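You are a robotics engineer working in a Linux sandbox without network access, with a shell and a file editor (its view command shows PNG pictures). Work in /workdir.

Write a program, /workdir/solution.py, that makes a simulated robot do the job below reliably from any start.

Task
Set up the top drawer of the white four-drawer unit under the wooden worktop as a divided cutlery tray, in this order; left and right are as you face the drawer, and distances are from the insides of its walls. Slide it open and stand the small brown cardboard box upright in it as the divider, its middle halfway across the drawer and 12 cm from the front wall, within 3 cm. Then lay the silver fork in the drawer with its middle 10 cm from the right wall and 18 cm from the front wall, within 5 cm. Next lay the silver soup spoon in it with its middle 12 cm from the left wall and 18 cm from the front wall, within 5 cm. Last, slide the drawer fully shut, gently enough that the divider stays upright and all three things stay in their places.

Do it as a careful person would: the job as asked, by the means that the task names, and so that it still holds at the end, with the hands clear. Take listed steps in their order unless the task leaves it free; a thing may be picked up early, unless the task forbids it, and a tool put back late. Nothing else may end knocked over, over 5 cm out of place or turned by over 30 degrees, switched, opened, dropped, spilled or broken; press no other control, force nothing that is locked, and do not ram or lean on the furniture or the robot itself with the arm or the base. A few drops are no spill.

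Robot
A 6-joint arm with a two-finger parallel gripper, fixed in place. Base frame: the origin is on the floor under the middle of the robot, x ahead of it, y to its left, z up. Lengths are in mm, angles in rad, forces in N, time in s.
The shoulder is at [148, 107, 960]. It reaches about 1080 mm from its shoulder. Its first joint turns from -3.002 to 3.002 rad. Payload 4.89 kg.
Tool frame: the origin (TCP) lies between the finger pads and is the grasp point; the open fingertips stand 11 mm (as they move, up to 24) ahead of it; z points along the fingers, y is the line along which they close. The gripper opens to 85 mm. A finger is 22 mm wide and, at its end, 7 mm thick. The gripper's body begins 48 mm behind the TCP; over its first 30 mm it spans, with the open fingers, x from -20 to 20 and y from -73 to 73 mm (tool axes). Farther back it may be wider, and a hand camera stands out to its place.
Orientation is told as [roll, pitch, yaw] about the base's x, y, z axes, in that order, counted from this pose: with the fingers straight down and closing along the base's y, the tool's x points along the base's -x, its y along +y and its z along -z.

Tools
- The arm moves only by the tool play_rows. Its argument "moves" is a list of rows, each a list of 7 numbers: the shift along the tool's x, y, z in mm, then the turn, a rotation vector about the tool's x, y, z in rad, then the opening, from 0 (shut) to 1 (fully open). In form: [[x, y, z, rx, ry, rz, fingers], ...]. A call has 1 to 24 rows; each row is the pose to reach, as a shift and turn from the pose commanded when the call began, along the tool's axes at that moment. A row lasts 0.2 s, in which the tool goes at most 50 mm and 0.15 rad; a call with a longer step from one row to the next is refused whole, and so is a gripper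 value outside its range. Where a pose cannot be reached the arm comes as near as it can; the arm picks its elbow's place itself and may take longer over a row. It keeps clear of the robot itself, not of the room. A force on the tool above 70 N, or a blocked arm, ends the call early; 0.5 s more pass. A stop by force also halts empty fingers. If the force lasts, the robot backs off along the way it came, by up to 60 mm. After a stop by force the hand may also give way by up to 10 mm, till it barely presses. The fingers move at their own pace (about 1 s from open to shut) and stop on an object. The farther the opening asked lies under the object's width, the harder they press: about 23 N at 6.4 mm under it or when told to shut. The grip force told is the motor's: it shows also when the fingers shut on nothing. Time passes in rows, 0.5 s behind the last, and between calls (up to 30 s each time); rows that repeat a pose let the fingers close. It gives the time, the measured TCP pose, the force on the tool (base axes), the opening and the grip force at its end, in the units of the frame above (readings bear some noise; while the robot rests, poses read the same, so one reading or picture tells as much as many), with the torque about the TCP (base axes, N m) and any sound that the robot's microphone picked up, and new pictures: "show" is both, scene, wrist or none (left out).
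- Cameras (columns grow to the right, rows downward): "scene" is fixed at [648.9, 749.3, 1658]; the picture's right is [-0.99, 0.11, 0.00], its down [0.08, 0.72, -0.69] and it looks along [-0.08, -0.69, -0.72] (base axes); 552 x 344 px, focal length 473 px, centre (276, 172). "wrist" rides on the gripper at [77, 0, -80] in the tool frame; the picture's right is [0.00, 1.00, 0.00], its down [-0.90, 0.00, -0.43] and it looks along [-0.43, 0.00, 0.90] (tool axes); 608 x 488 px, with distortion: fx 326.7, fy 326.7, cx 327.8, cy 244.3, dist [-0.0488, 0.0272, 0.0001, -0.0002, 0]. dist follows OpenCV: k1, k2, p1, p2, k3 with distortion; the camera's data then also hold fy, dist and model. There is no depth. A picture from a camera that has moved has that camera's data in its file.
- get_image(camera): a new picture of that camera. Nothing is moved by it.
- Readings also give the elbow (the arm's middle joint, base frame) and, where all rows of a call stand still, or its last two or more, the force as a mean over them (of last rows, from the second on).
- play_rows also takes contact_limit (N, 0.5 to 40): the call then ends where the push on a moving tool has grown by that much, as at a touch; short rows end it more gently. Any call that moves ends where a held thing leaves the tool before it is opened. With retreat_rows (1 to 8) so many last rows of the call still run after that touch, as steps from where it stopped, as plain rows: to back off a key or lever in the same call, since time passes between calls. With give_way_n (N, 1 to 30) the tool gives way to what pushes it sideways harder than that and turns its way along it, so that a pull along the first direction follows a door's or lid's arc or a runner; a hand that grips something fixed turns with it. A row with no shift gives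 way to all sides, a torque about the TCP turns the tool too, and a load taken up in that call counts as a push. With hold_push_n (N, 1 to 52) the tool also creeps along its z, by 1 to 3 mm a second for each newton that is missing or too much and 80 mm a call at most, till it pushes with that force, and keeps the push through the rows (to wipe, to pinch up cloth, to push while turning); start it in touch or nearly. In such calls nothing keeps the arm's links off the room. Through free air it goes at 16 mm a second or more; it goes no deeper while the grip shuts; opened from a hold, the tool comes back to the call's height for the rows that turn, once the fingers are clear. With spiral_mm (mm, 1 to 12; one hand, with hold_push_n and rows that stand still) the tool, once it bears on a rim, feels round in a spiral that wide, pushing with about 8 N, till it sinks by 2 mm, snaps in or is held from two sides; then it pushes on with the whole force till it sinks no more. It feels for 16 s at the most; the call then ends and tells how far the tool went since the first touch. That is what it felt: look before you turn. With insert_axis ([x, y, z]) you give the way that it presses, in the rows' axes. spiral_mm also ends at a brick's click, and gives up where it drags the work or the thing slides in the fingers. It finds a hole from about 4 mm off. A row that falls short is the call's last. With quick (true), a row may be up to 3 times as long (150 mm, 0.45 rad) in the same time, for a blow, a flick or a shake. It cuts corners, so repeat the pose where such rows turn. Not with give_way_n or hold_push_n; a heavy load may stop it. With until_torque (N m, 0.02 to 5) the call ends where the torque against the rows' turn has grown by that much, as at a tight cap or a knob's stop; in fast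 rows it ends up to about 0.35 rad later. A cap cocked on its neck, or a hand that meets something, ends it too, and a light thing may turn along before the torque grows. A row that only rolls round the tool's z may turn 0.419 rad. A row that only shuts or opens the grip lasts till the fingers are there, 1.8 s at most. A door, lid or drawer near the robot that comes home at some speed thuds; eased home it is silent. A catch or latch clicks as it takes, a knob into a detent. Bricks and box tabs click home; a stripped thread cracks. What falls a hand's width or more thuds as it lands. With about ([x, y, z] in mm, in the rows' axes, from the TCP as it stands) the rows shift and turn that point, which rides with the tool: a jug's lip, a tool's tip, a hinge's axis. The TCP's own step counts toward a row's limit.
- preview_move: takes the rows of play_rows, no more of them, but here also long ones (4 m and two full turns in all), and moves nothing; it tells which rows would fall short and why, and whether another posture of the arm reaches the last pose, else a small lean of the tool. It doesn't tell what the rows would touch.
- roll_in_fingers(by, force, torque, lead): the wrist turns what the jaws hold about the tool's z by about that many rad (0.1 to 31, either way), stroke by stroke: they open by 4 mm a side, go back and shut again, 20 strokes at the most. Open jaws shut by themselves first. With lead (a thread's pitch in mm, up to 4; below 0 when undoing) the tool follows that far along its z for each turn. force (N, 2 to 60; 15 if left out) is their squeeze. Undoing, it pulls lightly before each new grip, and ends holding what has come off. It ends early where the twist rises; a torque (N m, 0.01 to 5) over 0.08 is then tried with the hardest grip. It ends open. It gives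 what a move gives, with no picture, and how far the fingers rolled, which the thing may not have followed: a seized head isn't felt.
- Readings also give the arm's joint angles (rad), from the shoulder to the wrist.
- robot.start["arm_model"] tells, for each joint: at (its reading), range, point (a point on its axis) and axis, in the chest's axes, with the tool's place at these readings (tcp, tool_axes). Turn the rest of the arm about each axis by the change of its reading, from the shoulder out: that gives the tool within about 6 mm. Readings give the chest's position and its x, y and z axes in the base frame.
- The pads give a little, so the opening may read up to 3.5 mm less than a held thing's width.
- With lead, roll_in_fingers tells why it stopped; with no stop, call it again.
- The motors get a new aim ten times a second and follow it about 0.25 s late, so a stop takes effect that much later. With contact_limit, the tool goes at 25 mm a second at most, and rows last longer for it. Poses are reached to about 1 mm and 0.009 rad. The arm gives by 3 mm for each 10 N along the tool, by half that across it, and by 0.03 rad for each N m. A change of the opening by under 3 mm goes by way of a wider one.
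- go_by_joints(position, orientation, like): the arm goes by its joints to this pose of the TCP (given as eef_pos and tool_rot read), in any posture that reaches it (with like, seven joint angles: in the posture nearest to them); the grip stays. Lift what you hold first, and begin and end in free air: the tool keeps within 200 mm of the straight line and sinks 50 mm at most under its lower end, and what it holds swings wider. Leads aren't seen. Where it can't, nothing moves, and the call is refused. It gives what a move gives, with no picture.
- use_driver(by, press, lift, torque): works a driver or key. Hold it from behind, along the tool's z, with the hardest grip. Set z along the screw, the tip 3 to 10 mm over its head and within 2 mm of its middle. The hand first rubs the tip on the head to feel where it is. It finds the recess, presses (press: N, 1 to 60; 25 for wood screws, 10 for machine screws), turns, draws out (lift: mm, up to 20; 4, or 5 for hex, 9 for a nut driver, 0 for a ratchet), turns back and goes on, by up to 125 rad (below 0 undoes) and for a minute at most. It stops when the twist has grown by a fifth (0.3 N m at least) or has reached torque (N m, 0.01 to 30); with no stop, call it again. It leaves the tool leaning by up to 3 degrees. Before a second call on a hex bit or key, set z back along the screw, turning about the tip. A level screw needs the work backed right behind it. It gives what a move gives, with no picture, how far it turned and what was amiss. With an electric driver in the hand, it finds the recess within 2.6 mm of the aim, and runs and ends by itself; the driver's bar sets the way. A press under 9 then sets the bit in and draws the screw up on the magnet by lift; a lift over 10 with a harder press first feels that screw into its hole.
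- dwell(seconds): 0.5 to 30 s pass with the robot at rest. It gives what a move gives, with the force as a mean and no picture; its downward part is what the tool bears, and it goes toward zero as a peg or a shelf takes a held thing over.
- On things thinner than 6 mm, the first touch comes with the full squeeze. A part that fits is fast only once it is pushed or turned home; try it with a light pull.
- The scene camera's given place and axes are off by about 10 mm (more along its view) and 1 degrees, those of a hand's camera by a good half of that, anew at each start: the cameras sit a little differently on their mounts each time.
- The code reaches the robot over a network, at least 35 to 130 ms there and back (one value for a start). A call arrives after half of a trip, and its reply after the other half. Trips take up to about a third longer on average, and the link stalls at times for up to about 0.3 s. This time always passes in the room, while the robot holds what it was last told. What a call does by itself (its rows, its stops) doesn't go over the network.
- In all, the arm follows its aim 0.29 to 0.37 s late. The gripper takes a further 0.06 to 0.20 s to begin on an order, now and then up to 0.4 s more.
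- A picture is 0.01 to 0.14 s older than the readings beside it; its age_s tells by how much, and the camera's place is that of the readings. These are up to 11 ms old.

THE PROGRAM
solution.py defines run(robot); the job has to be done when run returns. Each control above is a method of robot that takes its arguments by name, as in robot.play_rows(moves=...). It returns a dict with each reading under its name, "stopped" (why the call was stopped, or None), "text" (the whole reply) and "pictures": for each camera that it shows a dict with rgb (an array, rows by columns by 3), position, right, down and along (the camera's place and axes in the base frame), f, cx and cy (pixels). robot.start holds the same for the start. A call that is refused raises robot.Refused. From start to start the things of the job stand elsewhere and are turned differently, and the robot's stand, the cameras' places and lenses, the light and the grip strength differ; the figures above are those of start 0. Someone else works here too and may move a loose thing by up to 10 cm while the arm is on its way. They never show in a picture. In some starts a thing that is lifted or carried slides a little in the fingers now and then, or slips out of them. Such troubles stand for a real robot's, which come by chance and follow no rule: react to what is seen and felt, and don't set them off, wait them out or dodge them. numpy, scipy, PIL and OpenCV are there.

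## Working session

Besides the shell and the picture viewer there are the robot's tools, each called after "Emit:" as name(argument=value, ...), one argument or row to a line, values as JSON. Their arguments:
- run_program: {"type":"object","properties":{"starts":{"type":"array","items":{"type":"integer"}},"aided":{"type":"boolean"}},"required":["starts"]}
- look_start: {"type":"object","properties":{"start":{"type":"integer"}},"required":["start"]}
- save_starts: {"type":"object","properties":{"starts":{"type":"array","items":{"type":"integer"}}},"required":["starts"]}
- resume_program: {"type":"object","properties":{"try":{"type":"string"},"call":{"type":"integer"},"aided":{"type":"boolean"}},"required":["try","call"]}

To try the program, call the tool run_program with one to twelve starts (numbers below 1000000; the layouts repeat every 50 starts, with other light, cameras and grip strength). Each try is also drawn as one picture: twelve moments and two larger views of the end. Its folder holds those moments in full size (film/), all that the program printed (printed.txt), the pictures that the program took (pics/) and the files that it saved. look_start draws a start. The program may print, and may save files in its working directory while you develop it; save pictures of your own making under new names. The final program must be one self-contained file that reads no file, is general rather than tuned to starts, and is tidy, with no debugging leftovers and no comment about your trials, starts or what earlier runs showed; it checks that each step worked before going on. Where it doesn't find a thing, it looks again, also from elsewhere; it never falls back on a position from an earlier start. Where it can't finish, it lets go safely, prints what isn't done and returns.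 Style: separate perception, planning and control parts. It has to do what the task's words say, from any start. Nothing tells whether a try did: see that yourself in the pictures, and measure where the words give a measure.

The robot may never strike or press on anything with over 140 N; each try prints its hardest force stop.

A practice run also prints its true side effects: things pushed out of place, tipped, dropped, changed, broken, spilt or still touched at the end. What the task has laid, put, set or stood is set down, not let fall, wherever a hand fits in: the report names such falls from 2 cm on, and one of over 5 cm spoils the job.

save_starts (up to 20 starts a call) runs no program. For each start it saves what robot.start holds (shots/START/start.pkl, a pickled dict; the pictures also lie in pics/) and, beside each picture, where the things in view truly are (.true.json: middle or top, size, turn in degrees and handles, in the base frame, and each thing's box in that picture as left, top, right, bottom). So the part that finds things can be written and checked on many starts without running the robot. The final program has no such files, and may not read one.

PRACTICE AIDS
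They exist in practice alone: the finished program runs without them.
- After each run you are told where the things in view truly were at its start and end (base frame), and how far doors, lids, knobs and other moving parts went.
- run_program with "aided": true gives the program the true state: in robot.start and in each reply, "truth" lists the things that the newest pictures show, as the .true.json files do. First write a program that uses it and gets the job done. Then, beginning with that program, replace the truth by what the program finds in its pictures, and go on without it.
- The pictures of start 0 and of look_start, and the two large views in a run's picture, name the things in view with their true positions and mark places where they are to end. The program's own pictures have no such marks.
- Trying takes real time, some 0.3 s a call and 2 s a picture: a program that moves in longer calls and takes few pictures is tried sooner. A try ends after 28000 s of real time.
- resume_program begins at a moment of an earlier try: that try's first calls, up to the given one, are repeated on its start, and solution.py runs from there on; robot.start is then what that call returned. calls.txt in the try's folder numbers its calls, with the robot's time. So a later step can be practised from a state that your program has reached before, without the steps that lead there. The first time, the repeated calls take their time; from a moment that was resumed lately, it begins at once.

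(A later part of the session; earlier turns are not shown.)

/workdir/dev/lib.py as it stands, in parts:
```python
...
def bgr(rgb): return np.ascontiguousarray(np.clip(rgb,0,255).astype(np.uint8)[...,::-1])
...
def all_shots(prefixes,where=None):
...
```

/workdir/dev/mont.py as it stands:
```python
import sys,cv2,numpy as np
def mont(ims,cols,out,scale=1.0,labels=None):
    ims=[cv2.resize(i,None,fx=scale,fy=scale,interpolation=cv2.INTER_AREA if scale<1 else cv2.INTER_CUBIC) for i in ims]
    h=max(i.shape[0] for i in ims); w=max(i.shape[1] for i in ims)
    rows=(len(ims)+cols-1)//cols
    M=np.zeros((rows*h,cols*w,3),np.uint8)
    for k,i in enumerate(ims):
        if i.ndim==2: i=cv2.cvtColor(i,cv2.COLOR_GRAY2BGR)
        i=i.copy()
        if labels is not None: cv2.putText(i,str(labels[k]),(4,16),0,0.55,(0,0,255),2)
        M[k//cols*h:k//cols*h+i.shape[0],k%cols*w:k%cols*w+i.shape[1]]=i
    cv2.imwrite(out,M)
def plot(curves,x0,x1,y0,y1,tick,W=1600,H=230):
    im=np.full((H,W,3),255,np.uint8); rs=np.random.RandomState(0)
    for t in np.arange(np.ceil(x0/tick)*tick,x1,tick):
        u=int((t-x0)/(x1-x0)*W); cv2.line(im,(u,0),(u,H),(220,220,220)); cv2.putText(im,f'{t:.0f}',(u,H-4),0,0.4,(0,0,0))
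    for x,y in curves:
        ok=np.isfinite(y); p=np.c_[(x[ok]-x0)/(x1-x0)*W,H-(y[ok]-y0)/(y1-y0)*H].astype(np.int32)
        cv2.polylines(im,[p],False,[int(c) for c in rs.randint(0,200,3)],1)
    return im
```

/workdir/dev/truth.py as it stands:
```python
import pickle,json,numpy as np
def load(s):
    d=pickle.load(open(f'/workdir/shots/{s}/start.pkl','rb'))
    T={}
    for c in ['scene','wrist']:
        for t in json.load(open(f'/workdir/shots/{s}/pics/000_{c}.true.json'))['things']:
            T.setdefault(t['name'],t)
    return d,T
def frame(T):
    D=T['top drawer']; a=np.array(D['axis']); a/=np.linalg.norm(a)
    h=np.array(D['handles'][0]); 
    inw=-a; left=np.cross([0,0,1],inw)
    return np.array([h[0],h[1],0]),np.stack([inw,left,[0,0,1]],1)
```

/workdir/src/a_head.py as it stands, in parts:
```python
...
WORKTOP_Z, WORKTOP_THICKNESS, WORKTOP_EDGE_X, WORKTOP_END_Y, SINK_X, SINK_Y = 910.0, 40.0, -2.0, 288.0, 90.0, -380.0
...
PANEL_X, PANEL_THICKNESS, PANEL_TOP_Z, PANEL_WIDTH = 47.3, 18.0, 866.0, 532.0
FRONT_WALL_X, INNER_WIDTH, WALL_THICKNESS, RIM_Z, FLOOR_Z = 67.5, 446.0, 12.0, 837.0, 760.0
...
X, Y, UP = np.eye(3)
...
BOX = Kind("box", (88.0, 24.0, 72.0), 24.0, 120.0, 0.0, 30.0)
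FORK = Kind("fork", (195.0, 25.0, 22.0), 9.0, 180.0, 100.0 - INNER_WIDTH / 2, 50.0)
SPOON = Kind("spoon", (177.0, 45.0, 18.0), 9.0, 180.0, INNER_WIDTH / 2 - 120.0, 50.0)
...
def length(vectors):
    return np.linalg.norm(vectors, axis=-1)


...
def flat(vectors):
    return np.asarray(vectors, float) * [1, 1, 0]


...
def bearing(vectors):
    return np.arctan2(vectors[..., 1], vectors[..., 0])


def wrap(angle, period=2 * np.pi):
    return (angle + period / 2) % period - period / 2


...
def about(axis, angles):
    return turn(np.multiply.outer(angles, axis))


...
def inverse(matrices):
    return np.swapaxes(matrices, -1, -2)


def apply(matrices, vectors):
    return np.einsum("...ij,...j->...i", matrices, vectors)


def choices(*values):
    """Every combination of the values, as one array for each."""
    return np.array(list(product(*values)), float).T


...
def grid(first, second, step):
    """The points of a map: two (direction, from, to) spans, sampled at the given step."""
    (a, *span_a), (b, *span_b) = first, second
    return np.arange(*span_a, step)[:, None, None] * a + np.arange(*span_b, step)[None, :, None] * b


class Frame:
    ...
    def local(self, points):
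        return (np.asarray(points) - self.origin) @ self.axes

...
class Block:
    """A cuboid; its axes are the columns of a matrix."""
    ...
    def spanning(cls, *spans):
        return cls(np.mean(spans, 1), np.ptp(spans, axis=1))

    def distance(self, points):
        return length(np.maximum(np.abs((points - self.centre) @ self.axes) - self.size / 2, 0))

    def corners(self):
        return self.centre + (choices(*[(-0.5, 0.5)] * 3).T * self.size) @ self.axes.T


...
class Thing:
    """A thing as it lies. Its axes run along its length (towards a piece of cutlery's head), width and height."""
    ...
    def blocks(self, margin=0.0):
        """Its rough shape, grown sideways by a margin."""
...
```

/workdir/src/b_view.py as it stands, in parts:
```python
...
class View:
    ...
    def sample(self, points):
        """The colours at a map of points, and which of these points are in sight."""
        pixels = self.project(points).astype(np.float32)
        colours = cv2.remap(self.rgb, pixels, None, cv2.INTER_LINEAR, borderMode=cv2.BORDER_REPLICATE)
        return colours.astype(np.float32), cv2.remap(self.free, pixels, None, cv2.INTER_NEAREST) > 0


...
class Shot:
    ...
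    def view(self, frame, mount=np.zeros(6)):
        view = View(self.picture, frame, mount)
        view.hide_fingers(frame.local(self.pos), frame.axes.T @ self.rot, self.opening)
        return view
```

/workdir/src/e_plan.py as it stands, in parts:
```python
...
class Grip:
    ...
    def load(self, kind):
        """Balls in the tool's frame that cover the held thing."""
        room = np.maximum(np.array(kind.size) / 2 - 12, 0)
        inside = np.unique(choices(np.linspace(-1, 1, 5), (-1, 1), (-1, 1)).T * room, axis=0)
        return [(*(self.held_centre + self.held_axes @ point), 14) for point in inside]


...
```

View /workdir/view/a.png

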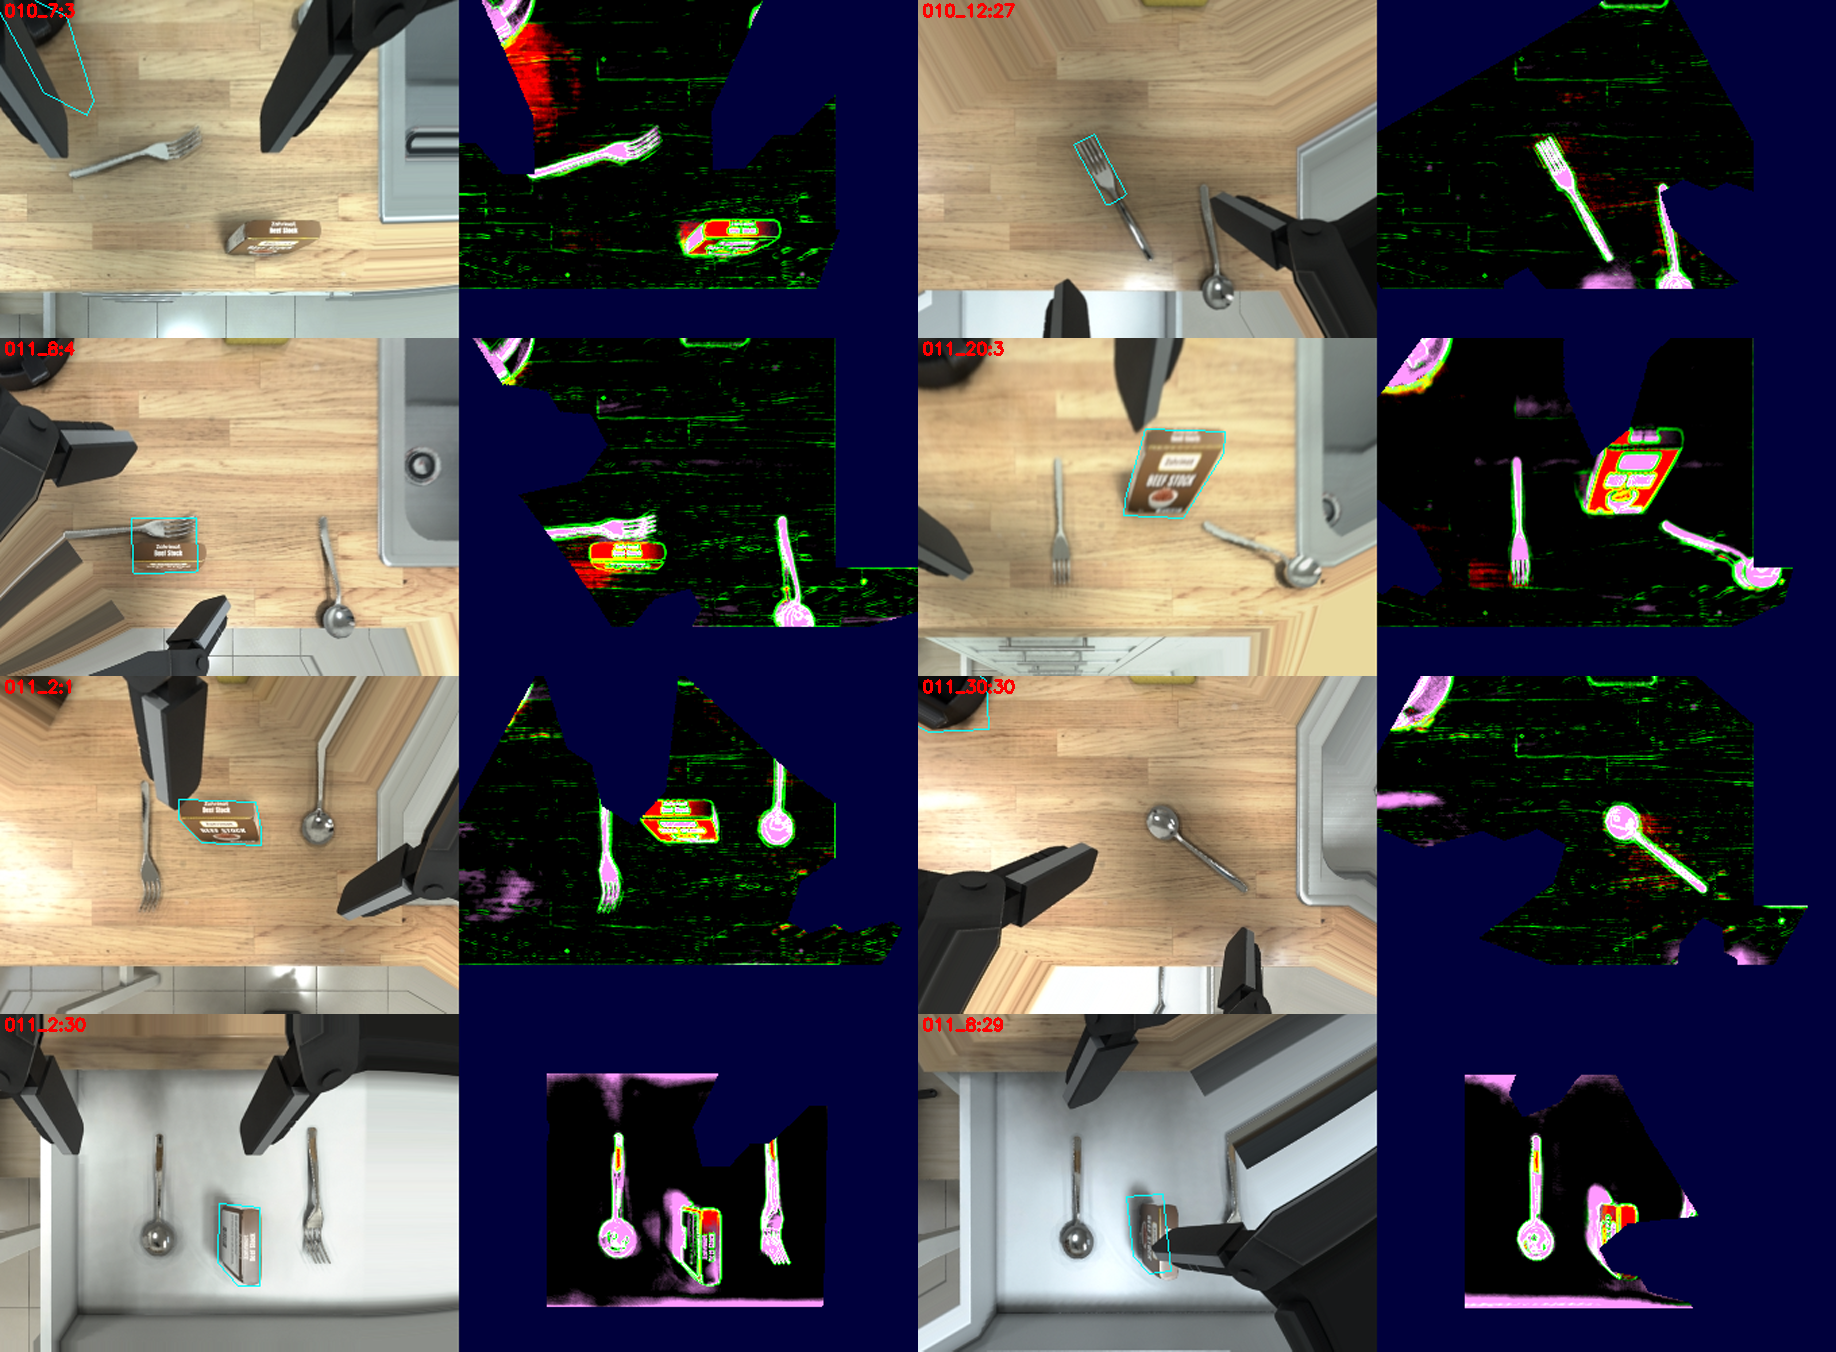

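```bash
cd /workdir && cat > src/d_things.py <<'E'
# ----------------------------------------------------------------------------------------------------------------
# Perception: things
# ----------------------------------------------------------------------------------------------------------------

# What a patch may look like: brown card, a white label, steel or lettering, the bare surface.
BROWN, LABEL, MOTTLED, BARE = np.eye(4)

# The white parts of the box's faces: the face's normal, the look, and the extent along the box's axes.
BOX_PRINT = [(-Y, MOTTLED, (-21, 21), (-12, 12), (-26, 33)), (Y, LABEL, (-37, 37), (-12, 12), (-36, 29)),
             (X, LABEL, (0, 44), (-12, 12), (-36, 29)), (-X, LABEL, (-44, 0), (-12, 12), (-36, 29)),
             (UP, MOTTLED, (-15, 15), (-4, 11), (0, 36))]

# The cutlery from the end of its handle to its tip: place along it, half its width, height over the surface.
PROFILES = {FORK: [(-97, 6, 1), (-40, 6, 6), (10, 4.3, 10), (40, 13, 6), (62, 12.5, 2), (97, 11, 19)],
            SPOON: [(-88, 6.5, 1), (-45, 6.5, 4), (22, 3.5, 18), (40, 4, 12), (47, 17, 13), (57, 23, 14),
                    (72, 23, 14), (82, 17, 14), (89, 5, 14)]}


class Model:
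    """How a thing looks, in its own axes: small patches, and pieces of outline between two faces."""

    def __init__(self, patches, outline):
        self.places, self.normals, self.looks = (np.float32(part) for part in zip(*patches))
        self.starts, self.ends, self.near_faces, self.far_faces = (np.float32(part) for part in zip(*outline))


def box_model():
    half, sides, patches, outline = np.array(BOX.size) / 2 - 1, [*np.eye(3), *-np.eye(3)], [], []
    for normal in sides:
        counts = np.where(normal, 1, np.ceil(half / 3.7)).astype(int)
        cell = np.where(normal, 1, 2 * half / counts)
        for index in np.ndindex(*counts):
            place = normal * half + (np.add(index, 0.5) - counts / 2) * cell
            looks = [look for face, look, *extent in BOX_PRINT
                     if face @ normal > 0 and Block.spanning(*extent).distance(place) == 0]
            patches.append((place, normal, (looks or [BROWN])[0] * cell.prod()))
    for first, second in combinations(sides, 2):
        if first @ second == 0:
            along = np.cross(first, second) * (half - 2)
            marks = (first + second) * half + np.linspace(-along, along, int(length(along) / 4) + 2)
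            outline += [(start, end, first, second) for start, end in zip(marks, marks[1:])]
    return Model(patches, outline)


def cutlery_model(kind):
    """A piece of cutlery, with the bare surface round it."""
    along, widths, heights = np.transpose(PROFILES[kind])

    def spot(x, side, beyond=0):
        return x, side * (np.interp(x, along, widths) + beyond), np.interp(x, along, heights) - kind.size[2] / 2

    patches, marks = [], np.linspace(along[0], along[-1], 22)
    for x in np.arange(along[0] - 10.5, along[-1] + 14, 7):
        width, look = 2 * spot(x, 1)[1], MOTTLED if along[0] < x < along[-1] else BARE
        count = int(np.ceil(width / 7))
        patches += [(spot(x, (2 * i + 1) / count - 1), UP, look * 7 * width / count) for i in range(count)]
        patches += [(spot(x, side, 6), UP, BARE * 49) for side in (1, -1)]
    round_it = [spot(x, 1) for x in marks] + [spot(x, -1) for x in marks[::-1]]
    return Model(patches, [(start, end, UP, UP * 0) for start, end in zip(round_it, round_it[1:] + round_it[:1])])


MODELS = {BOX: box_model(), FORK: cutlery_model(FORK), SPOON: cutlery_model(SPOON)}


def rest_poses(kind):
    """The orientations in which a thing may lie, leaving aside turns about the vertical."""
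    fallen = [about(axis, angle) for axis in (X, Y) for angle in (np.pi / 2, -np.pi / 2)]
    return [np.eye(3)] + fallen * (kind is BOX)


def ramp(values, low, high):
    return np.clip((values - low) / (high - low), 0, 1)


def in_plain_sight(eye, points, pulled):
    """Which points, at the level of the worktop or the drawer's floor, lie on that surface and can be seen."""
    def crossing(height):
        share = (height - points[..., 2:]) / (eye[2] - points[..., 2:])
        return np.moveaxis(points + (eye - points) * share, -1, 0)[:2]

    x, y = points[..., 0], points[..., 1]
    if points[..., 2].min() > PANEL_TOP_Z:
        on_top = (x > WORKTOP_EDGE_X + 3) & (x < 500) & (y < WORKTOP_END_Y - 5) & ((x < SINK_X - 6) | (y > SINK_Y + 3))
        return on_top & (eye[2] > WORKTOP_Z + 40)
    good = (x < 25) & (crossing(PANEL_TOP_Z)[0] > PANEL_X + PANEL_THICKNESS - pulled)
    for height in (WORKTOP_Z - WORKTOP_THICKNESS, min(WORKTOP_Z, eye[2])):
        good &= crossing(height)[0] < WORKTOP_EDGE_X - 3
    for (x, y), margin in ((x, y), 18), (crossing(RIM_Z), 3):
        good &= (x > FRONT_WALL_X + margin - pulled) & (np.abs(y) < INNER_WIDTH / 2 - margin)
    return good


def median_of(values, usable, size):
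    """The median of the usable cells round each cell of a map, for values between -2 and 2."""
    either_way = np.indices(usable.shape).sum(0) % 2 * 255
    coded = np.where(usable, np.clip(values * 64 + 128, 0, 255).round(), either_way).astype(np.uint8)
    return cv2.medianBlur(coded, size) / 64 - 2


def look_up(chart, cells):
    return cv2.remap(chart, cells, None, cv2.INTER_LINEAR)


class Chart:
    """A map of a level surface as a view shows it: how well each cell suits each look, and its sharp edges."""
    STEP = 2.0

    def __init__(self, view, level, pulled):
        self.eye, self.level = view.position, level
        self.points = grid((X, -450, 620), (Y, -620, 400), self.STEP) + level * UP
        rgb, seen = view.sample(self.points)
        self.rgb = rgb
        ground = seen & in_plain_sight(self.eye, self.points, pulled)
        colour = np.log(rgb + 10)
        red, green, blue = np.moveaxis(colour - (np.median(colour[ground], 0) if ground.any() else 0), -1, 0)
        light, warm, reddish = (red + green + blue) / 3, red - blue, red - green
        shade = light - median_of(light, ground, 41)
        if level == WORKTOP_Z:
            card = np.minimum(ramp(reddish, -0.02, 0.04), ramp(2 * reddish - light, 0.35, 0.6))
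            odd = np.maximum(ramp(median_of(warm, ground, 61) - warm, 0.07, 0.22), ramp(-shade, 0.3, 0.6))
            label, mottled = odd * (1 - card) * 2 - 1, odd * (1 - card)
        else:
            card, odd = ramp(reddish, 0.06, 0.16), ramp(np.abs(shade), 0.07, 0.25)
            label, mottled = 0.2 - 1.2 * card, np.maximum(odd, card)
        bare = (1 - odd) * (1 - card)
        looks = np.stack([card - 0.6 * bare - 0.3 * odd * (1 - card), label, mottled - bare, 0.3 - mottled], -1)
        slopes = sum((down * 1j + right) ** 2 for down, right in map(np.gradient, (light, warm)))
        edges = slopes / (np.abs(slopes) + 1e-6) * ramp(np.sqrt(np.abs(slopes)), 0.03, 0.12)
        self.ground = np.float32(ground)
        self.looks = np.float32(looks) * self.ground[..., None]
        self.edges = cv2.GaussianBlur(np.float32(np.dstack([edges.real, edges.imag])) * self.ground[..., None], (0, 0), 0.6)

    def cells_of(self, points):
        """Where the rays through these points meet the map, and how much larger areas there look on it."""
        rays = np.float32(points) - np.float32(self.eye)
        scale = np.float32(self.level - self.eye[2]) / np.minimum(rays[..., 2:], -20)
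        cells = (rays[..., 1::-1] * scale + np.float32(self.eye - self.points[0, 0])[1::-1]) / self.STEP
        return cells, scale[..., 0] ** 2

    def compare(self, kind, centres, axes):
        """For the patches and for the outline of a thing in a batch of poses: cells, agreements and weights."""
        model, centres, turned = MODELS[kind], np.float32(centres), np.float32(inverse(axes))
        sight = self.eye - centres
        sight = np.float32(apply(turned, sight / np.maximum(sight[:, 2:], 20)))
        (cells, growth), (starts, _), (ends, _) = (self.cells_of(centres[:, None] + places @ turned)
                                                   for places in (model.places, model.starts, model.ends))
        areas = model.looks.sum(1)
        suits = np.einsum("nmc,mc->nm", look_up(self.looks, cells), model.looks / areas[:, None])
        middles, pieces = (starts + ends) / 2, np.ascontiguousarray(ends - starts).view(np.complex64)[..., 0]
        runs_along = -(look_up(self.edges, middles).view(np.complex64)[..., 0] * np.exp(-2j * np.angle(pieces))).real
        shown = (sight @ model.near_faces.T > 0) != (sight @ model.far_faces.T > 0)
        return [(cells, suits, areas * growth * np.maximum(sight @ model.normals.T, 0)),
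                (middles, runs_along, np.abs(pieces) * self.STEP * shown * (14 if kind is BOX else 5))]

    def scores(self, kind, centres, axes):
        return sum((agreement * weights).sum(1) for _, agreement, weights in self.compare(kind, centres, axes))

    def judge(self, thing):
        """How well a thing's patches and its outline agree with the map, and how much of it is in sight."""
        fits = []
        for cells, agreement, weights in self.compare(thing.kind, [thing.centre], [thing.axes]):
            in_sight = (look_up(self.ground, cells) * weights).sum()
            fits.append((agreement * weights).sum() / max(in_sight, 1))
        return *fits, in_sight / weights.sum()

    def polish(self, thing):
        """The pose near a thing's that agrees best with the map, with its score."""
        moves = choices(*[(0, 1, -1)] * 3).T
        for step in (4, 4, 3, 2, 2, 1, 1, 0.5):
            centres = thing.centre + flat(moves) * step
            axes = about(UP, moves[:, 2] * step / thing.kind.size[0] * 2) @ thing.axes
            scores = self.scores(thing.kind, centres, axes)
            thing = Thing(thing.kind, centres[scores.argmax()], axes[scores.argmax()])
        return scores.max(), thing

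    def candidates(self, kind):
        """The poses in which a thing agrees best with the map, with their scores."""
        look, blur, skip, turns = (BROWN, 7, 4, 24) if kind is BOX else (MOTTLED, 1.5, 2, 60)
        promise = np.prod([cv2.GaussianBlur(np.float32(sign), (0, 0), blur)[::skip, ::skip].ravel()
                           for sign in (np.maximum(self.looks @ look, 0), length(self.edges))], axis=0)
        spots = self.points[::skip, ::skip].reshape(-1, 3)[np.argsort(-promise)[:min(1600 // skip, (promise > 0.005).sum())]]
        found = []
        for pose in rest_poses(kind) if len(spots) else []:
            height = np.abs(pose[2]) @ kind.size / 2
            centres = spots + (self.eye - spots) * height / (self.eye[2] - self.level)
            options = about(UP, np.arange(turns) * 2 * np.pi / turns) @ pose
            scores = np.array([self.scores(kind, centres, axes[None]) for axes in options])
            for _ in range(4):
                option, spot = np.unravel_index(scores.argmax(), scores.shape)
                found.append(self.polish(Thing(kind, centres[spot], options[option])))
                scores[option, length(centres - centres[spot]) < 25] = -np.inf
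                scores[:, length(centres - centres[spot]) < (1 if kind is BOX else 25)] = -np.inf
        return sorted(found, key=lambda candidate: -candidate[0])

    def blank(self, thing):
        """Take a thing that has been found off the map."""
        for block in thing.blocks(2):
            hull = cv2.convexHull(self.cells_of(block.corners())[0].round().astype(np.int32))
            for layer in (self.ground, self.looks, self.edges):
                cv2.fillConvexPoly(layer, hull, 0)
E
cd dev && cat > t12.py <<'E'
from lib import *
S=[r for r in all_shots(('010','011'),sys.argv[1].split(','))]
res=[]
t0=time.time()
for r in S[int(sys.argv[3])::int(sys.argv[2])]:
    for lev in (910.,760.):
        c=Chart(r['view'],lev,r['pulled'])
        if c.ground.sum()<500: continue
        for k in (FORK,SPOON,BOX):
            if k is BOX:
                for q in res[-2:]:
                    for s,ce,ax,j in q['C'][:1]:
                        if j[0]>.45 and j[1]>.45 and j[2]>.5: c.blank(Thing(FORK if q['kind']=='fork' else SPOON,ce,ax))
            C=[(s,t,c.judge(t)) for s,t in c.candidates(k)]
            t=r['things'].get(k); on=t is not None and abs(t.centre[2]-lev)<60
            res.append(dict(id=r['id'],where=r['where'],lev=lev,kind=k.name,truth={kk.name:(tt.centre,tt.axes,r['tilt'][kk]) for kk,tt in r['things'].items()},at_truth=c.judge(t) if on else None,C=[(s,t.centre,t.axes,j) for s,t,j in C]))
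print(time.time()-t0,len(res))
pickle.dump(res,open(f'../view/res{sys.argv[3]}.pkl','wb'))
E
cat > t13.py <<'E'
from lib import *
res=[r for f in glob.glob('../view/res?.pkl') for r in pickle.load(open(f,'rb'))]
pickle.dump(res,open('../view/res.pkl','wb'))
def J(j): return '/'.join(f'{x:.2f}' for x in j)
for kind in sys.argv[1].split(','):
  for lev in (910,760):
    rows=[]
    for r in res:
        if r['kind']!=kind or r['lev']!=lev or not r['C']: continue
        s,c,ax,j=r['C'][0]; T=r['truth'].get(kind)
        other=[n for n,t in r['truth'].items() if n!=kind and length(t[0]-c)<40]
        if T is not None and abs(T[0][2]-lev)<60:
            d=(c-T[0])@T[1]; a=np.degrees(wrap(bearing(ax[:,0])-bearing(T[1][:,0])))
            ok=length(d[:2])<20 and abs(wrap(a,180 if kind=='box' else 360))<15 and (ax[2,2]>.9)==(T[2]<45)
            rows.append((ok,j,f"{r['id']} s{s:.0f} d {d[0]:.0f},{d[1]:.0f} a{a:.0f} up{ax[2].round().astype(int).tolist()} truthfit {J(r['at_truth'])} {other}",d,a,other))
        else: rows.append((False,j,f"{r['id']} s{s:.0f} absent at {c.round()[:2]} {other}",0,0,other))
    good=[r for r in rows if r[0]]; bad=[r for r in rows if not r[0]]
    big=[r for r in good if r[1][2]>.7]
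    print('==',kind,lev,len(good),'good',len(bad),'bad; cover>.7:',len(big),'patch',np.percentile([r[1][0] for r in big],[0,5,50]).round(2),'edge',np.percentile([r[1][1] for r in big],[0,5,50]).round(2),'|along|',np.percentile([abs(r[3][0]) for r in big],[50,95,100]).round(1),'|lat|',np.percentile([abs(r[3][1]) for r in big],[50,95,100]).round(1),'|ang|',np.percentile([abs(wrap(r[4],180)) for r in big],[50,95,100]).round(1))
    for r in sorted(big,key=lambda r:r[1][0]+r[1][1])[:3]: print('  low good',J(r[1]),r[2])
    for r in sorted(big,key=lambda r:-length(r[3][:2]))[:2]: print('  far good',J(r[1]),r[2])
    for r in sorted([b for b in bad if b[1][2]>.6 and not b[5]],key=lambda r:-r[1][0]-r[1][1])[:4]: print('  top bad',J(r[1]),r[2])
    for r in sorted([b for b in bad if b[1][2]>.6 and b[5]],key=lambda r:-r[1][0]-r[1][1])[:2]: print('  rival',J(r[1]),r[2])
E
export OMP_NUM_THREADS=1 OPENBLAS_NUM_THREADS=1; (python t12.py survey,come_over,search 3 0 & python t12.py survey,come_over,search 3 1; wait); python t13.py box,fork,spoon
```

```text
224.22084975242615 264
227.1435534954071 246
== box 910 43 good 40 bad; cover>.7: 41 patch [-0.12  0.41  0.6 ] edge [0.39 0.51 0.66] |along| [0.6 1.5 1.7] |lat| [0.7 1.5 1.7] |ang| [0.  1.3 1.3]
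  low good -0.12/0.71/1.00 010_7:4 s2308 d -1,1 a-1 up[0, 0, 1] truthfit -0.11/0.63/1.00 []
  low good 0.60/0.39/1.00 011_8:4 s4238 d -0,0 a1 up[0, 0, 1] truthfit 0.59/0.39/1.00 []
  low good 0.56/0.51/0.78 011_0:1 s4501 d -1,1 a-0 up[0, 0, 1] truthfit 0.46/0.48/0.80 []
  far good 0.63/0.70/1.00 011_8:1 s13843 d -1,1 a-0 up[0, 0, 1] truthfit 0.49/0.66/1.00 []
  far good 0.49/0.68/1.00 011_49:4 s4068 d -2,1 a1 up[0, 0, 1] truthfit 0.51/0.53/1.00 []
  top bad 0.08/0.29/0.60 011_5:2 s1246 d -261,287 a77 up[0, 0, 1] truthfit 0.97/0.70/0.16 []
  top bad 0.13/0.10/0.67 011_27:2 s1215 d -372,282 a-34 up[-1, 0, 0] truthfit 0.78/0.54/0.04 []
  top bad -0.20/0.29/0.83 010_12:37 s520 absent at [351. 153.] []
  top bad -0.22/0.30/0.83 011_20:26 s471 absent at [350. 153.] []
  rival -0.60/0.07/0.66 011_20:34 s-1141 absent at [  97. -338.] ['spoon']
== box 760 62 good 2 bad; cover>.7: 60 patch [0.18 0.28 0.55] edge [0.5  0.56 0.71] |along| [0.6 1.5 2.8] |lat| [0.9 2.3 2.9] |ang| [0.6 1.4 2.6]
  low good 0.18/0.64/1.00 011_2:33 s3961 d 1,-0 a0 up[0, 0, 1] truthfit 0.16/0.61/1.00 []
  low good 0.28/0.61/1.00 010_7:29 s4436 d 1,-1 a1 up[0, 0, 1] truthfit 0.24/0.48/1.00 []
  low good 0.28/0.63/1.00 010_7:32 s4578 d 1,-1 a1 up[0, 0, 1] truthfit 0.23/0.52/1.00 []
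  far good 0.50/0.50/0.74 011_8:29 s3417 d -3,-2 a-1 up[0, 0, 1] truthfit 0.49/0.49/0.72 []
  far good 0.34/0.70/1.00 011_43:36 s5320 d 1,3 a3 up[0, 0, 1] truthfit 0.28/0.67/1.00 []
  top bad 0.22/0.34/1.00 011_36:44 s3094 d -8,5 a-90 up[0, 1, 0] truthfit -0.21/0.19/1.00 []
  top bad 0.23/0.33/1.00 011_36:28 s3078 d -9,6 a-90 up[0, 1, 0] truthfit -0.23/0.21/1.00 []
== fork 910 54 good 32 bad; cover>.7: 50 patch [0.44 0.46 0.55] edge [0.56 0.59 0.73] |along| [1.2 3.3 4.2] |lat| [0.4 1.2 1.5] |ang| [0.4 1.  1.2]
  low good 0.44/0.56/1.00 011_8:9 s4413 d 1,2 a0 up[0, 0, 1] truthfit 0.36/0.53/1.00 []
  low good 0.46/0.56/1.00 011_36:1 s4402 d -1,0 a-1 up[0, 0, 1] truthfit 0.45/0.54/1.00 []
  low good 0.52/0.58/0.97 011_0:1 s4788 d 1,-1 a-1 up[0, 0, 1] truthfit 0.51/0.53/0.97 []
  far good 0.53/0.72/1.00 011_20:3 s5239 d -4,0 a-0 up[0, 0, 1] truthfit 0.49/0.73/1.00 []
  far good 0.49/0.70/0.81 011_2:1 s4088 d -4,-0 a1 up[0, 0, 1] truthfit 0.49/0.70/0.80 []
  top bad 0.29/0.37/1.00 011_27:2 s2823 d -124,183 a160 up[0, 0, 1] truthfit 0.55/0.78/0.44 []
  top bad 0.40/0.14/0.63 011_16:10 s2131 d 42,465 a-137 up[0, 0, 1] truthfit 0.37/0.42/0.12 []
  top bad 0.21/0.17/1.00 011_2:10 s1888 d -7,167 a89 up[0, 0, 1] truthfit 0.36/0.57/0.26 []
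  rival 0.55/0.77/0.69 010_12:37 s3638 absent at [  58. -192.] ['spoon']
  rival 0.51/0.63/0.77 010_12:34 s3685 absent at [  62. -254.] ['spoon']
== fork 760 34 good 44 bad; cover>.7: 31 patch [0.41 0.45 0.56] edge [0.53 0.55 0.63] |along| [1.8 4.1 4.4] |lat| [1.8 4.2 4.4] |ang| [0.3 1.5 2.1]
  low good 0.41/0.53/1.00 011_5:22 s4063 d -2,1 a1 up[0, 0, 1] truthfit 0.40/0.48/1.00 []
  low good 0.41/0.55/1.00 011_5:43 s4123 d -3,1 a0 up[0, 0, 1] truthfit 0.39/0.49/1.00 []
  low good 0.49/0.56/1.00 011_0:29 s4656 d -0,3 a-1 up[0, 0, 1] truthfit 0.30/0.47/1.00 []
  far good 0.56/0.60/0.87 011_2:30 s4615 d -4,-4 a0 up[0, 0, 1] truthfit 0.48/0.55/0.90 []
  far good 0.55/0.60/0.91 011_49:47 s4753 d -4,-4 a1 up[0, 0, 1] truthfit 0.48/0.55/0.95 []
  top bad 0.30/0.48/0.76 011_0:15 s2460 absent at [-230.    7.] []
  top bad 0.28/0.47/0.76 011_43:15 s2313 absent at [-230.    6.] []
  top bad 0.28/0.41/0.80 010_7:14 s2260 absent at [-225.   20.] []
  top bad 0.20/0.34/1.00 011_16:16 s2158 absent at [-135.   -9.] []
  rival 0.48/0.55/0.66 011_0:16 s3000 absent at [-164.   -4.] ['box']
  rival 0.42/0.55/1.00 011_20:46 s4205 d 7,-230 a-1 up[0, 0, 1] truthfit 0.31/0.48/0.40 ['spoon']
== spoon 910 53 good 33 bad; cover>.7: 49 patch [0.51 0.54 0.61] edge [0.51 0.63 0.77] |along| [1.1 3.9 8.4] |lat| [0.8 2.  3.1] |ang| [0.6 1.7 2. ]
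  low good 0.57/0.51/1.00 011_49:41 s5029 d -1,1 a2 up[0, 0, 1] truthfit 0.54/0.50/1.00 []
  low good 0.58/0.58/1.00 011_30:35 s5401 d -3,-0 a2 up[0, 0, 1] truthfit 0.55/0.51/1.00 []
  low good 0.54/0.63/1.00 011_5:35 s5197 d -1,-1 a-2 up[0, 0, 1] truthfit 0.47/0.52/1.00 []
  far good 0.51/0.73/0.82 011_36:3 s3839 d -8,1 a1 up[0, 0, 1] truthfit 0.54/0.82/0.77 []
  far good 0.59/0.72/0.85 010_12:4 s4598 d -7,-2 a-1 up[0, 0, 1] truthfit 0.60/0.82/0.81 []
  top bad 0.39/0.38/1.00 011_2:10 s3529 d 73,-65 a98 up[0, 0, 1] truthfit 0.64/0.65/0.54 []
  rival 0.48/0.61/0.62 011_27:2 s2413 d 76,220 a-125 up[0, 0, 1] truthfit 0.00/0.00/0.00 ['fork']
  rival 0.45/0.64/0.81 010_12:2 s3229 d -162,-216 a97 up[0, 0, 1] truthfit 0.63/0.72/0.19 ['fork']
== spoon 760 34 good 44 bad; cover>.7: 34 patch [0.38 0.46 0.56] edge [0.52 0.53 0.67] |along| [1.8 3.5 4. ] |lat| [1.6 4.  4.5] |ang| [1.3 3.1 4.3]
  low good 0.38/0.52/0.86 010_7:30 s3033 d 2,-4 a-4 up[0, 0, 1] truthfit 0.37/0.43/0.76 []
  low good 0.49/0.52/1.00 011_43:33 s4401 d 4,2 a-2 up[0, 0, 1] truthfit 0.41/0.52/1.00 []
  low good 0.50/0.53/1.00 011_43:36 s4522 d 2,2 a-3 up[0, 0, 1] truthfit 0.42/0.48/1.00 []
  far good 0.56/0.72/1.00 011_20:48 s5196 d -3,4 a4 up[0, 0, 1] truthfit 0.43/0.62/1.00 []
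  far good 0.50/0.59/1.00 010_7:32 s4643 d 4,3 a1 up[0, 0, 1] truthfit 0.44/0.58/1.00 []
  top bad 0.39/0.33/0.66 011_36:16 s2130 absent at [-212.   13.] []
  top bad 0.30/0.28/1.00 011_49:20 s2630 absent at [-119.    8.] []
  top bad 0.25/0.28/0.89 010_12:14 s2031 absent at [-213.   12.] []
  top bad 0.20/0.24/0.89 011_43:15 s1662 absent at [-210.    9.] []
  rival 0.38/0.45/1.00 011_8:22 s3486 absent at [-116. -124.] ['fork']
  rival 0.34/0.47/1.00 011_49:33 s3279 absent at [-108. -124.] ['fork']
```

```bash
cd /workdir/dev && cat > t14.py <<'E'
from lib import *
res=pickle.load(open('../view/res.pkl','rb'))
def J(j): return '/'.join(f'{x:.2f}' for x in j)
for r in res:
    if r['id'].startswith('011_36') and r['kind']=='box' and r['lev']==760 and r['C']:
        print(r['id'],r['truth']['box'][0].round(),round(np.degrees(bearing(r['truth']['box'][1][:,0]))),[(int(s),c.round()[:2].tolist(),round(np.degrees(bearing(ax[:,0]))),ax[2].round().astype(int).tolist(),J(j)) for s,c,ax,j in r['C'][:3]])
R={(r['id'],r['lev'],r['kind']):r for r in res}; out=[]
for (i,l,k),r in R.items():
    if k=='box' or k not in r['truth'] or abs(r['truth'][k][0][2]-l)>60: continue
    T=r['truth'][k][0]; o=R[i,l,'fork' if k=='spoon' else 'spoon']
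    a=[c for c in r['C'] if length(c[1]-T)<15]; b=[c for c in o['C'] if length(c[1]-T)<60]
    if a and b and max(a[0][3][2],b[0][3][2])>.65: out.append((b[0][0]/a[0][0],i,k,l,J(a[0][3]),J(b[0][3])))
for o in sorted(out)[::-1][:14]: print(f'{o[0]:.2f}',*o[1:])
print(np.median([o[0] for o in out]),len(out))
E
python t14.py; cat > v6.py <<'E'
from lib import *
ids=sys.argv[1].split(',')
S={r['id']:r for r in all_shots(tuple({i[:3] for i in ids}),None) if r['id'] in ids}
mont([bgr(S[i]['pic']['rgb']) for i in ids],3,'../view/a.png',1.0,ids)
E
python v6.py 011_36:17,011_36:20,011_36:36
```

```text
011_36:16 [-181.   53.  771.] 180 [(4579, [-178.0, 53.0], 179, [0, 1, 0], '0.21/0.77/0.79'), (3151, [-184.0, 45.0], 91, [0, 1, 0], '0.17/0.37/0.98'), (2905, [-174.0, 53.0], 179, [0, -1, 0], '-0.05/0.72/1.00')]
011_36:21 [-181.   53.  771.] 180 [(5770, [-180.0, 53.0], -180, [0, 1, 0], '0.33/0.68/1.00'), (5753, [-181.0, 53.0], 179, [0, 1, 0], '0.34/0.66/1.00'), (4619, [-181.0, 52.0], 1, [0, 1, 0], '0.19/0.67/1.00')]
011_36:28 [-181.   53.  771.] 180 [(3077, [-172.0, 47.0], 90, [0, 1, 0], '0.23/0.33/1.00'), (2265, [-192.0, 54.0], -179, [0, 1, 0], '0.11/0.33/1.00'), (2021, [-180.0, 74.0], -1, [0, 1, 0], '0.12/0.26/1.00')]
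011_36:33 [-181.   53.  771.] 180 [(5742, [-180.0, 54.0], 180, [0, 1, 0], '0.34/0.66/1.00'), (3166, [-187.0, 47.0], -90, [0, 1, 0], '0.24/0.26/1.00'), (3159, [-180.0, 56.0], 1, [0, -1, 0], '0.05/0.60/1.00')]
011_36:40 [-181.   53.  771.] 180 [(5518, [-181.0, 54.0], -179, [0, 1, 0], '0.33/0.73/1.00'), (3086, [-173.0, 48.0], 90, [0, 1, 0], '0.22/0.34/1.00'), (2080, [-181.0, 75.0], 1, [0, 1, 0], '0.10/0.30/1.00')]
011_36:20 [-181.   53.  771.] 180 [(5464, [-180.0, 54.0], -179, [0, 1, 0], '0.33/0.71/1.00'), (5464, [-180.0, 54.0], -179, [0, 1, 0], '0.33/0.72/1.00'), (3092, [-172.0, 47.0], 90, [0, 1, 0], '0.23/0.33/1.00')]
011_36:25 [-181.   53.  771.] 180 [(5748, [-180.0, 55.0], 180, [0, 1, 0], '0.34/0.66/1.00'), (3335, [-180.0, 56.0], 0, [0, -1, 0], '0.05/0.64/1.00'), (3284, [-180.0, 55.0], 180, [0, -1, 0], '0.03/0.65/1.00')]
011_36:32 [-181.   53.  771.] 180 [(5599, [-180.0, 54.0], -179, [0, 1, 0], '0.33/0.75/1.00'), (2357, [-192.0, 54.0], 180, [0, 1, 0], '0.12/0.35/1.00'), (2088, [-181.0, 74.0], 1, [0, 1, 0], '0.11/0.29/1.00')]
011_36:37 [-181.   53.  771.] 180 [(5715, [-180.0, 53.0], 179, [0, 1, 0], '0.33/0.66/1.00'), (3117, [-180.0, 53.0], 0, [0, -1, 0], '0.00/0.68/1.00'), (3067, [-187.0, 47.0], -91, [0, 1, 0], '0.23/0.25/1.00')]
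011_36:44 [-181.   53.  771.] 180 [(3093, [-173.0, 48.0], 90, [0, 1, 0], '0.22/0.34/1.00'), (2071, [-181.0, 75.0], 0, [0, 1, 0], '0.11/0.30/1.00'), (1976, [-200.0, 54.0], -179, [0, 1, 0], '0.10/0.29/1.00')]
1.16 011_8:1 fork 910.0 0.29/0.34/1.00 0.39/0.26/1.00
0.94 011_36:3 spoon 910.0 0.51/0.73/0.82 0.50/0.68/0.70
0.92 010_12:37 spoon 910.0 0.54/0.82/0.81 0.55/0.77/0.69
0.84 010_12:27 spoon 910.0 0.58/0.73/0.67 0.52/0.64/0.59
0.84 011_5:35 spoon 910.0 0.54/0.63/1.00 0.43/0.54/1.00
0.84 010_12:4 spoon 910.0 0.59/0.72/0.85 0.55/0.74/0.74
0.83 010_12:2 fork 910.0 0.57/0.81/0.67 0.45/0.64/0.81
0.82 010_7:30 spoon 760.0 0.38/0.52/0.86 0.31/0.33/0.84
0.80 011_36:1 spoon 910.0 0.59/0.81/0.81 0.51/0.65/0.73
0.79 011_8:9 fork 910.0 0.44/0.56/1.00 0.39/0.39/1.00
0.77 011_49:49 spoon 760.0 0.57/0.65/0.94 0.48/0.47/0.87
0.77 011_20:4 spoon 910.0 0.60/0.81/0.92 0.43/0.50/0.98
0.77 011_20:48 spoon 760.0 0.56/0.72/1.00 0.45/0.49/0.95
0.77 010_12:44 spoon 760.0 0.60/0.71/0.86 0.42/0.43/0.90
0.664169 167
```

View /workdir/view/a.png

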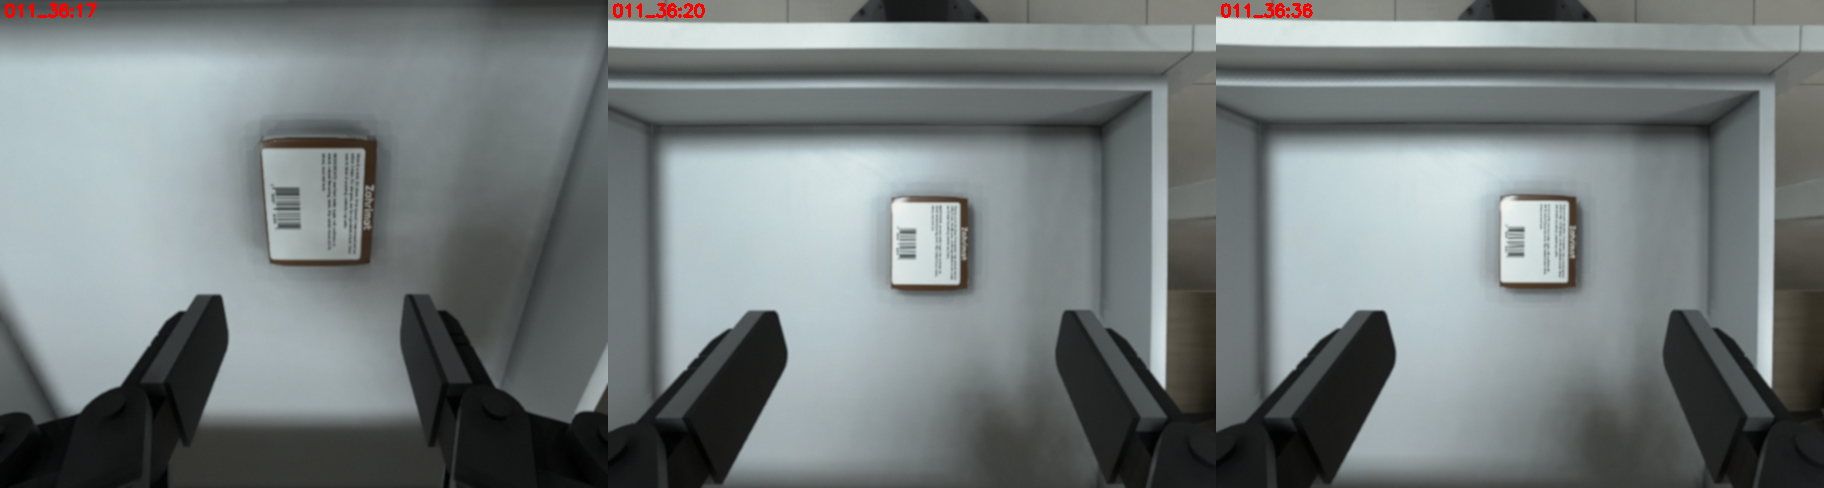

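```bash
cd /workdir/dev && cat > t15.py <<'E'
from lib import *
prev={}
for r in all_shots(('010','011'),None):
    for k,t in r['things'].items():
        key=(r['run'],k); p=prev.get(key)
        if p and abs(t.centre[2]-p[0].centre[2])<3 and t.centre[2]<950 and length(t.centre-p[0].centre)>12 and r['width']>30 and p[1]['width']>30:
            tcp=lambda q:q['f'].local(q['pose'][0])
            print(k.name,p[1]['id'],p[1]['where'].split('>')[-1],f"d{length(tcp(p[1])-p[0].centre):.0f}",'->',r['id'],r['where'].split('>')[-1],f"d{length(tcp(r)-p[0].centre):.0f}",'moved',(t.centre-p[0].centre).round(),'turn',round(np.degrees(wrap(bearing(t.axes[:,0])-bearing(p[0].axes[:,0])))))
        prev[key]=(t,r)
E
python t15.py
```

```text
fork 010_12:19 come_over d125 -> 010_12:20 take d28 moved [ 64. -23.   0.] turn 0
spoon 010_7:21 come_over d126 -> 010_7:22 take d28 moved [ 2. 72.  0.] turn 14
box 010_7:33 stroke d187 -> 010_7:34 stroke d29 moved [243.   0.   0.] turn 0
fork 010_7:33 stroke d278 -> 010_7:34 stroke d145 moved [243.   0.   0.] turn 0
spoon 010_7:33 stroke d270 -> 010_7:34 stroke d132 moved [243.   0.   0.] turn 0
box 011_2:34 stroke d202 -> 011_2:35 stroke d42 moved [245.   0.   0.] turn 0
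fork 011_2:34 stroke d318 -> 011_2:35 stroke d174 moved [245.   0.   0.] turn 0
spoon 011_2:34 stroke d254 -> 011_2:35 stroke d107 moved [245.   0.   0.] turn 0
box 011_28:34 stroke d191 -> 011_28:35 stroke d30 moved [249.   0.   0.] turn 0
fork 011_28:34 stroke d281 -> 011_28:35 stroke d146 moved [249.   0.   0.] turn 0
spoon 011_28:34 stroke d277 -> 011_28:35 stroke d130 moved [249.   0.   0.] turn 0
box 011_8:33 stroke d249 -> 011_8:34 stroke d116 moved [362.   0.   0.] turn 0
fork 011_8:33 stroke d328 -> 011_8:34 stroke d146 moved [362.   0.   0.] turn 0
spoon 011_8:33 stroke d321 -> 011_8:34 stroke d128 moved [363.  -1.   0.] turn 0
```

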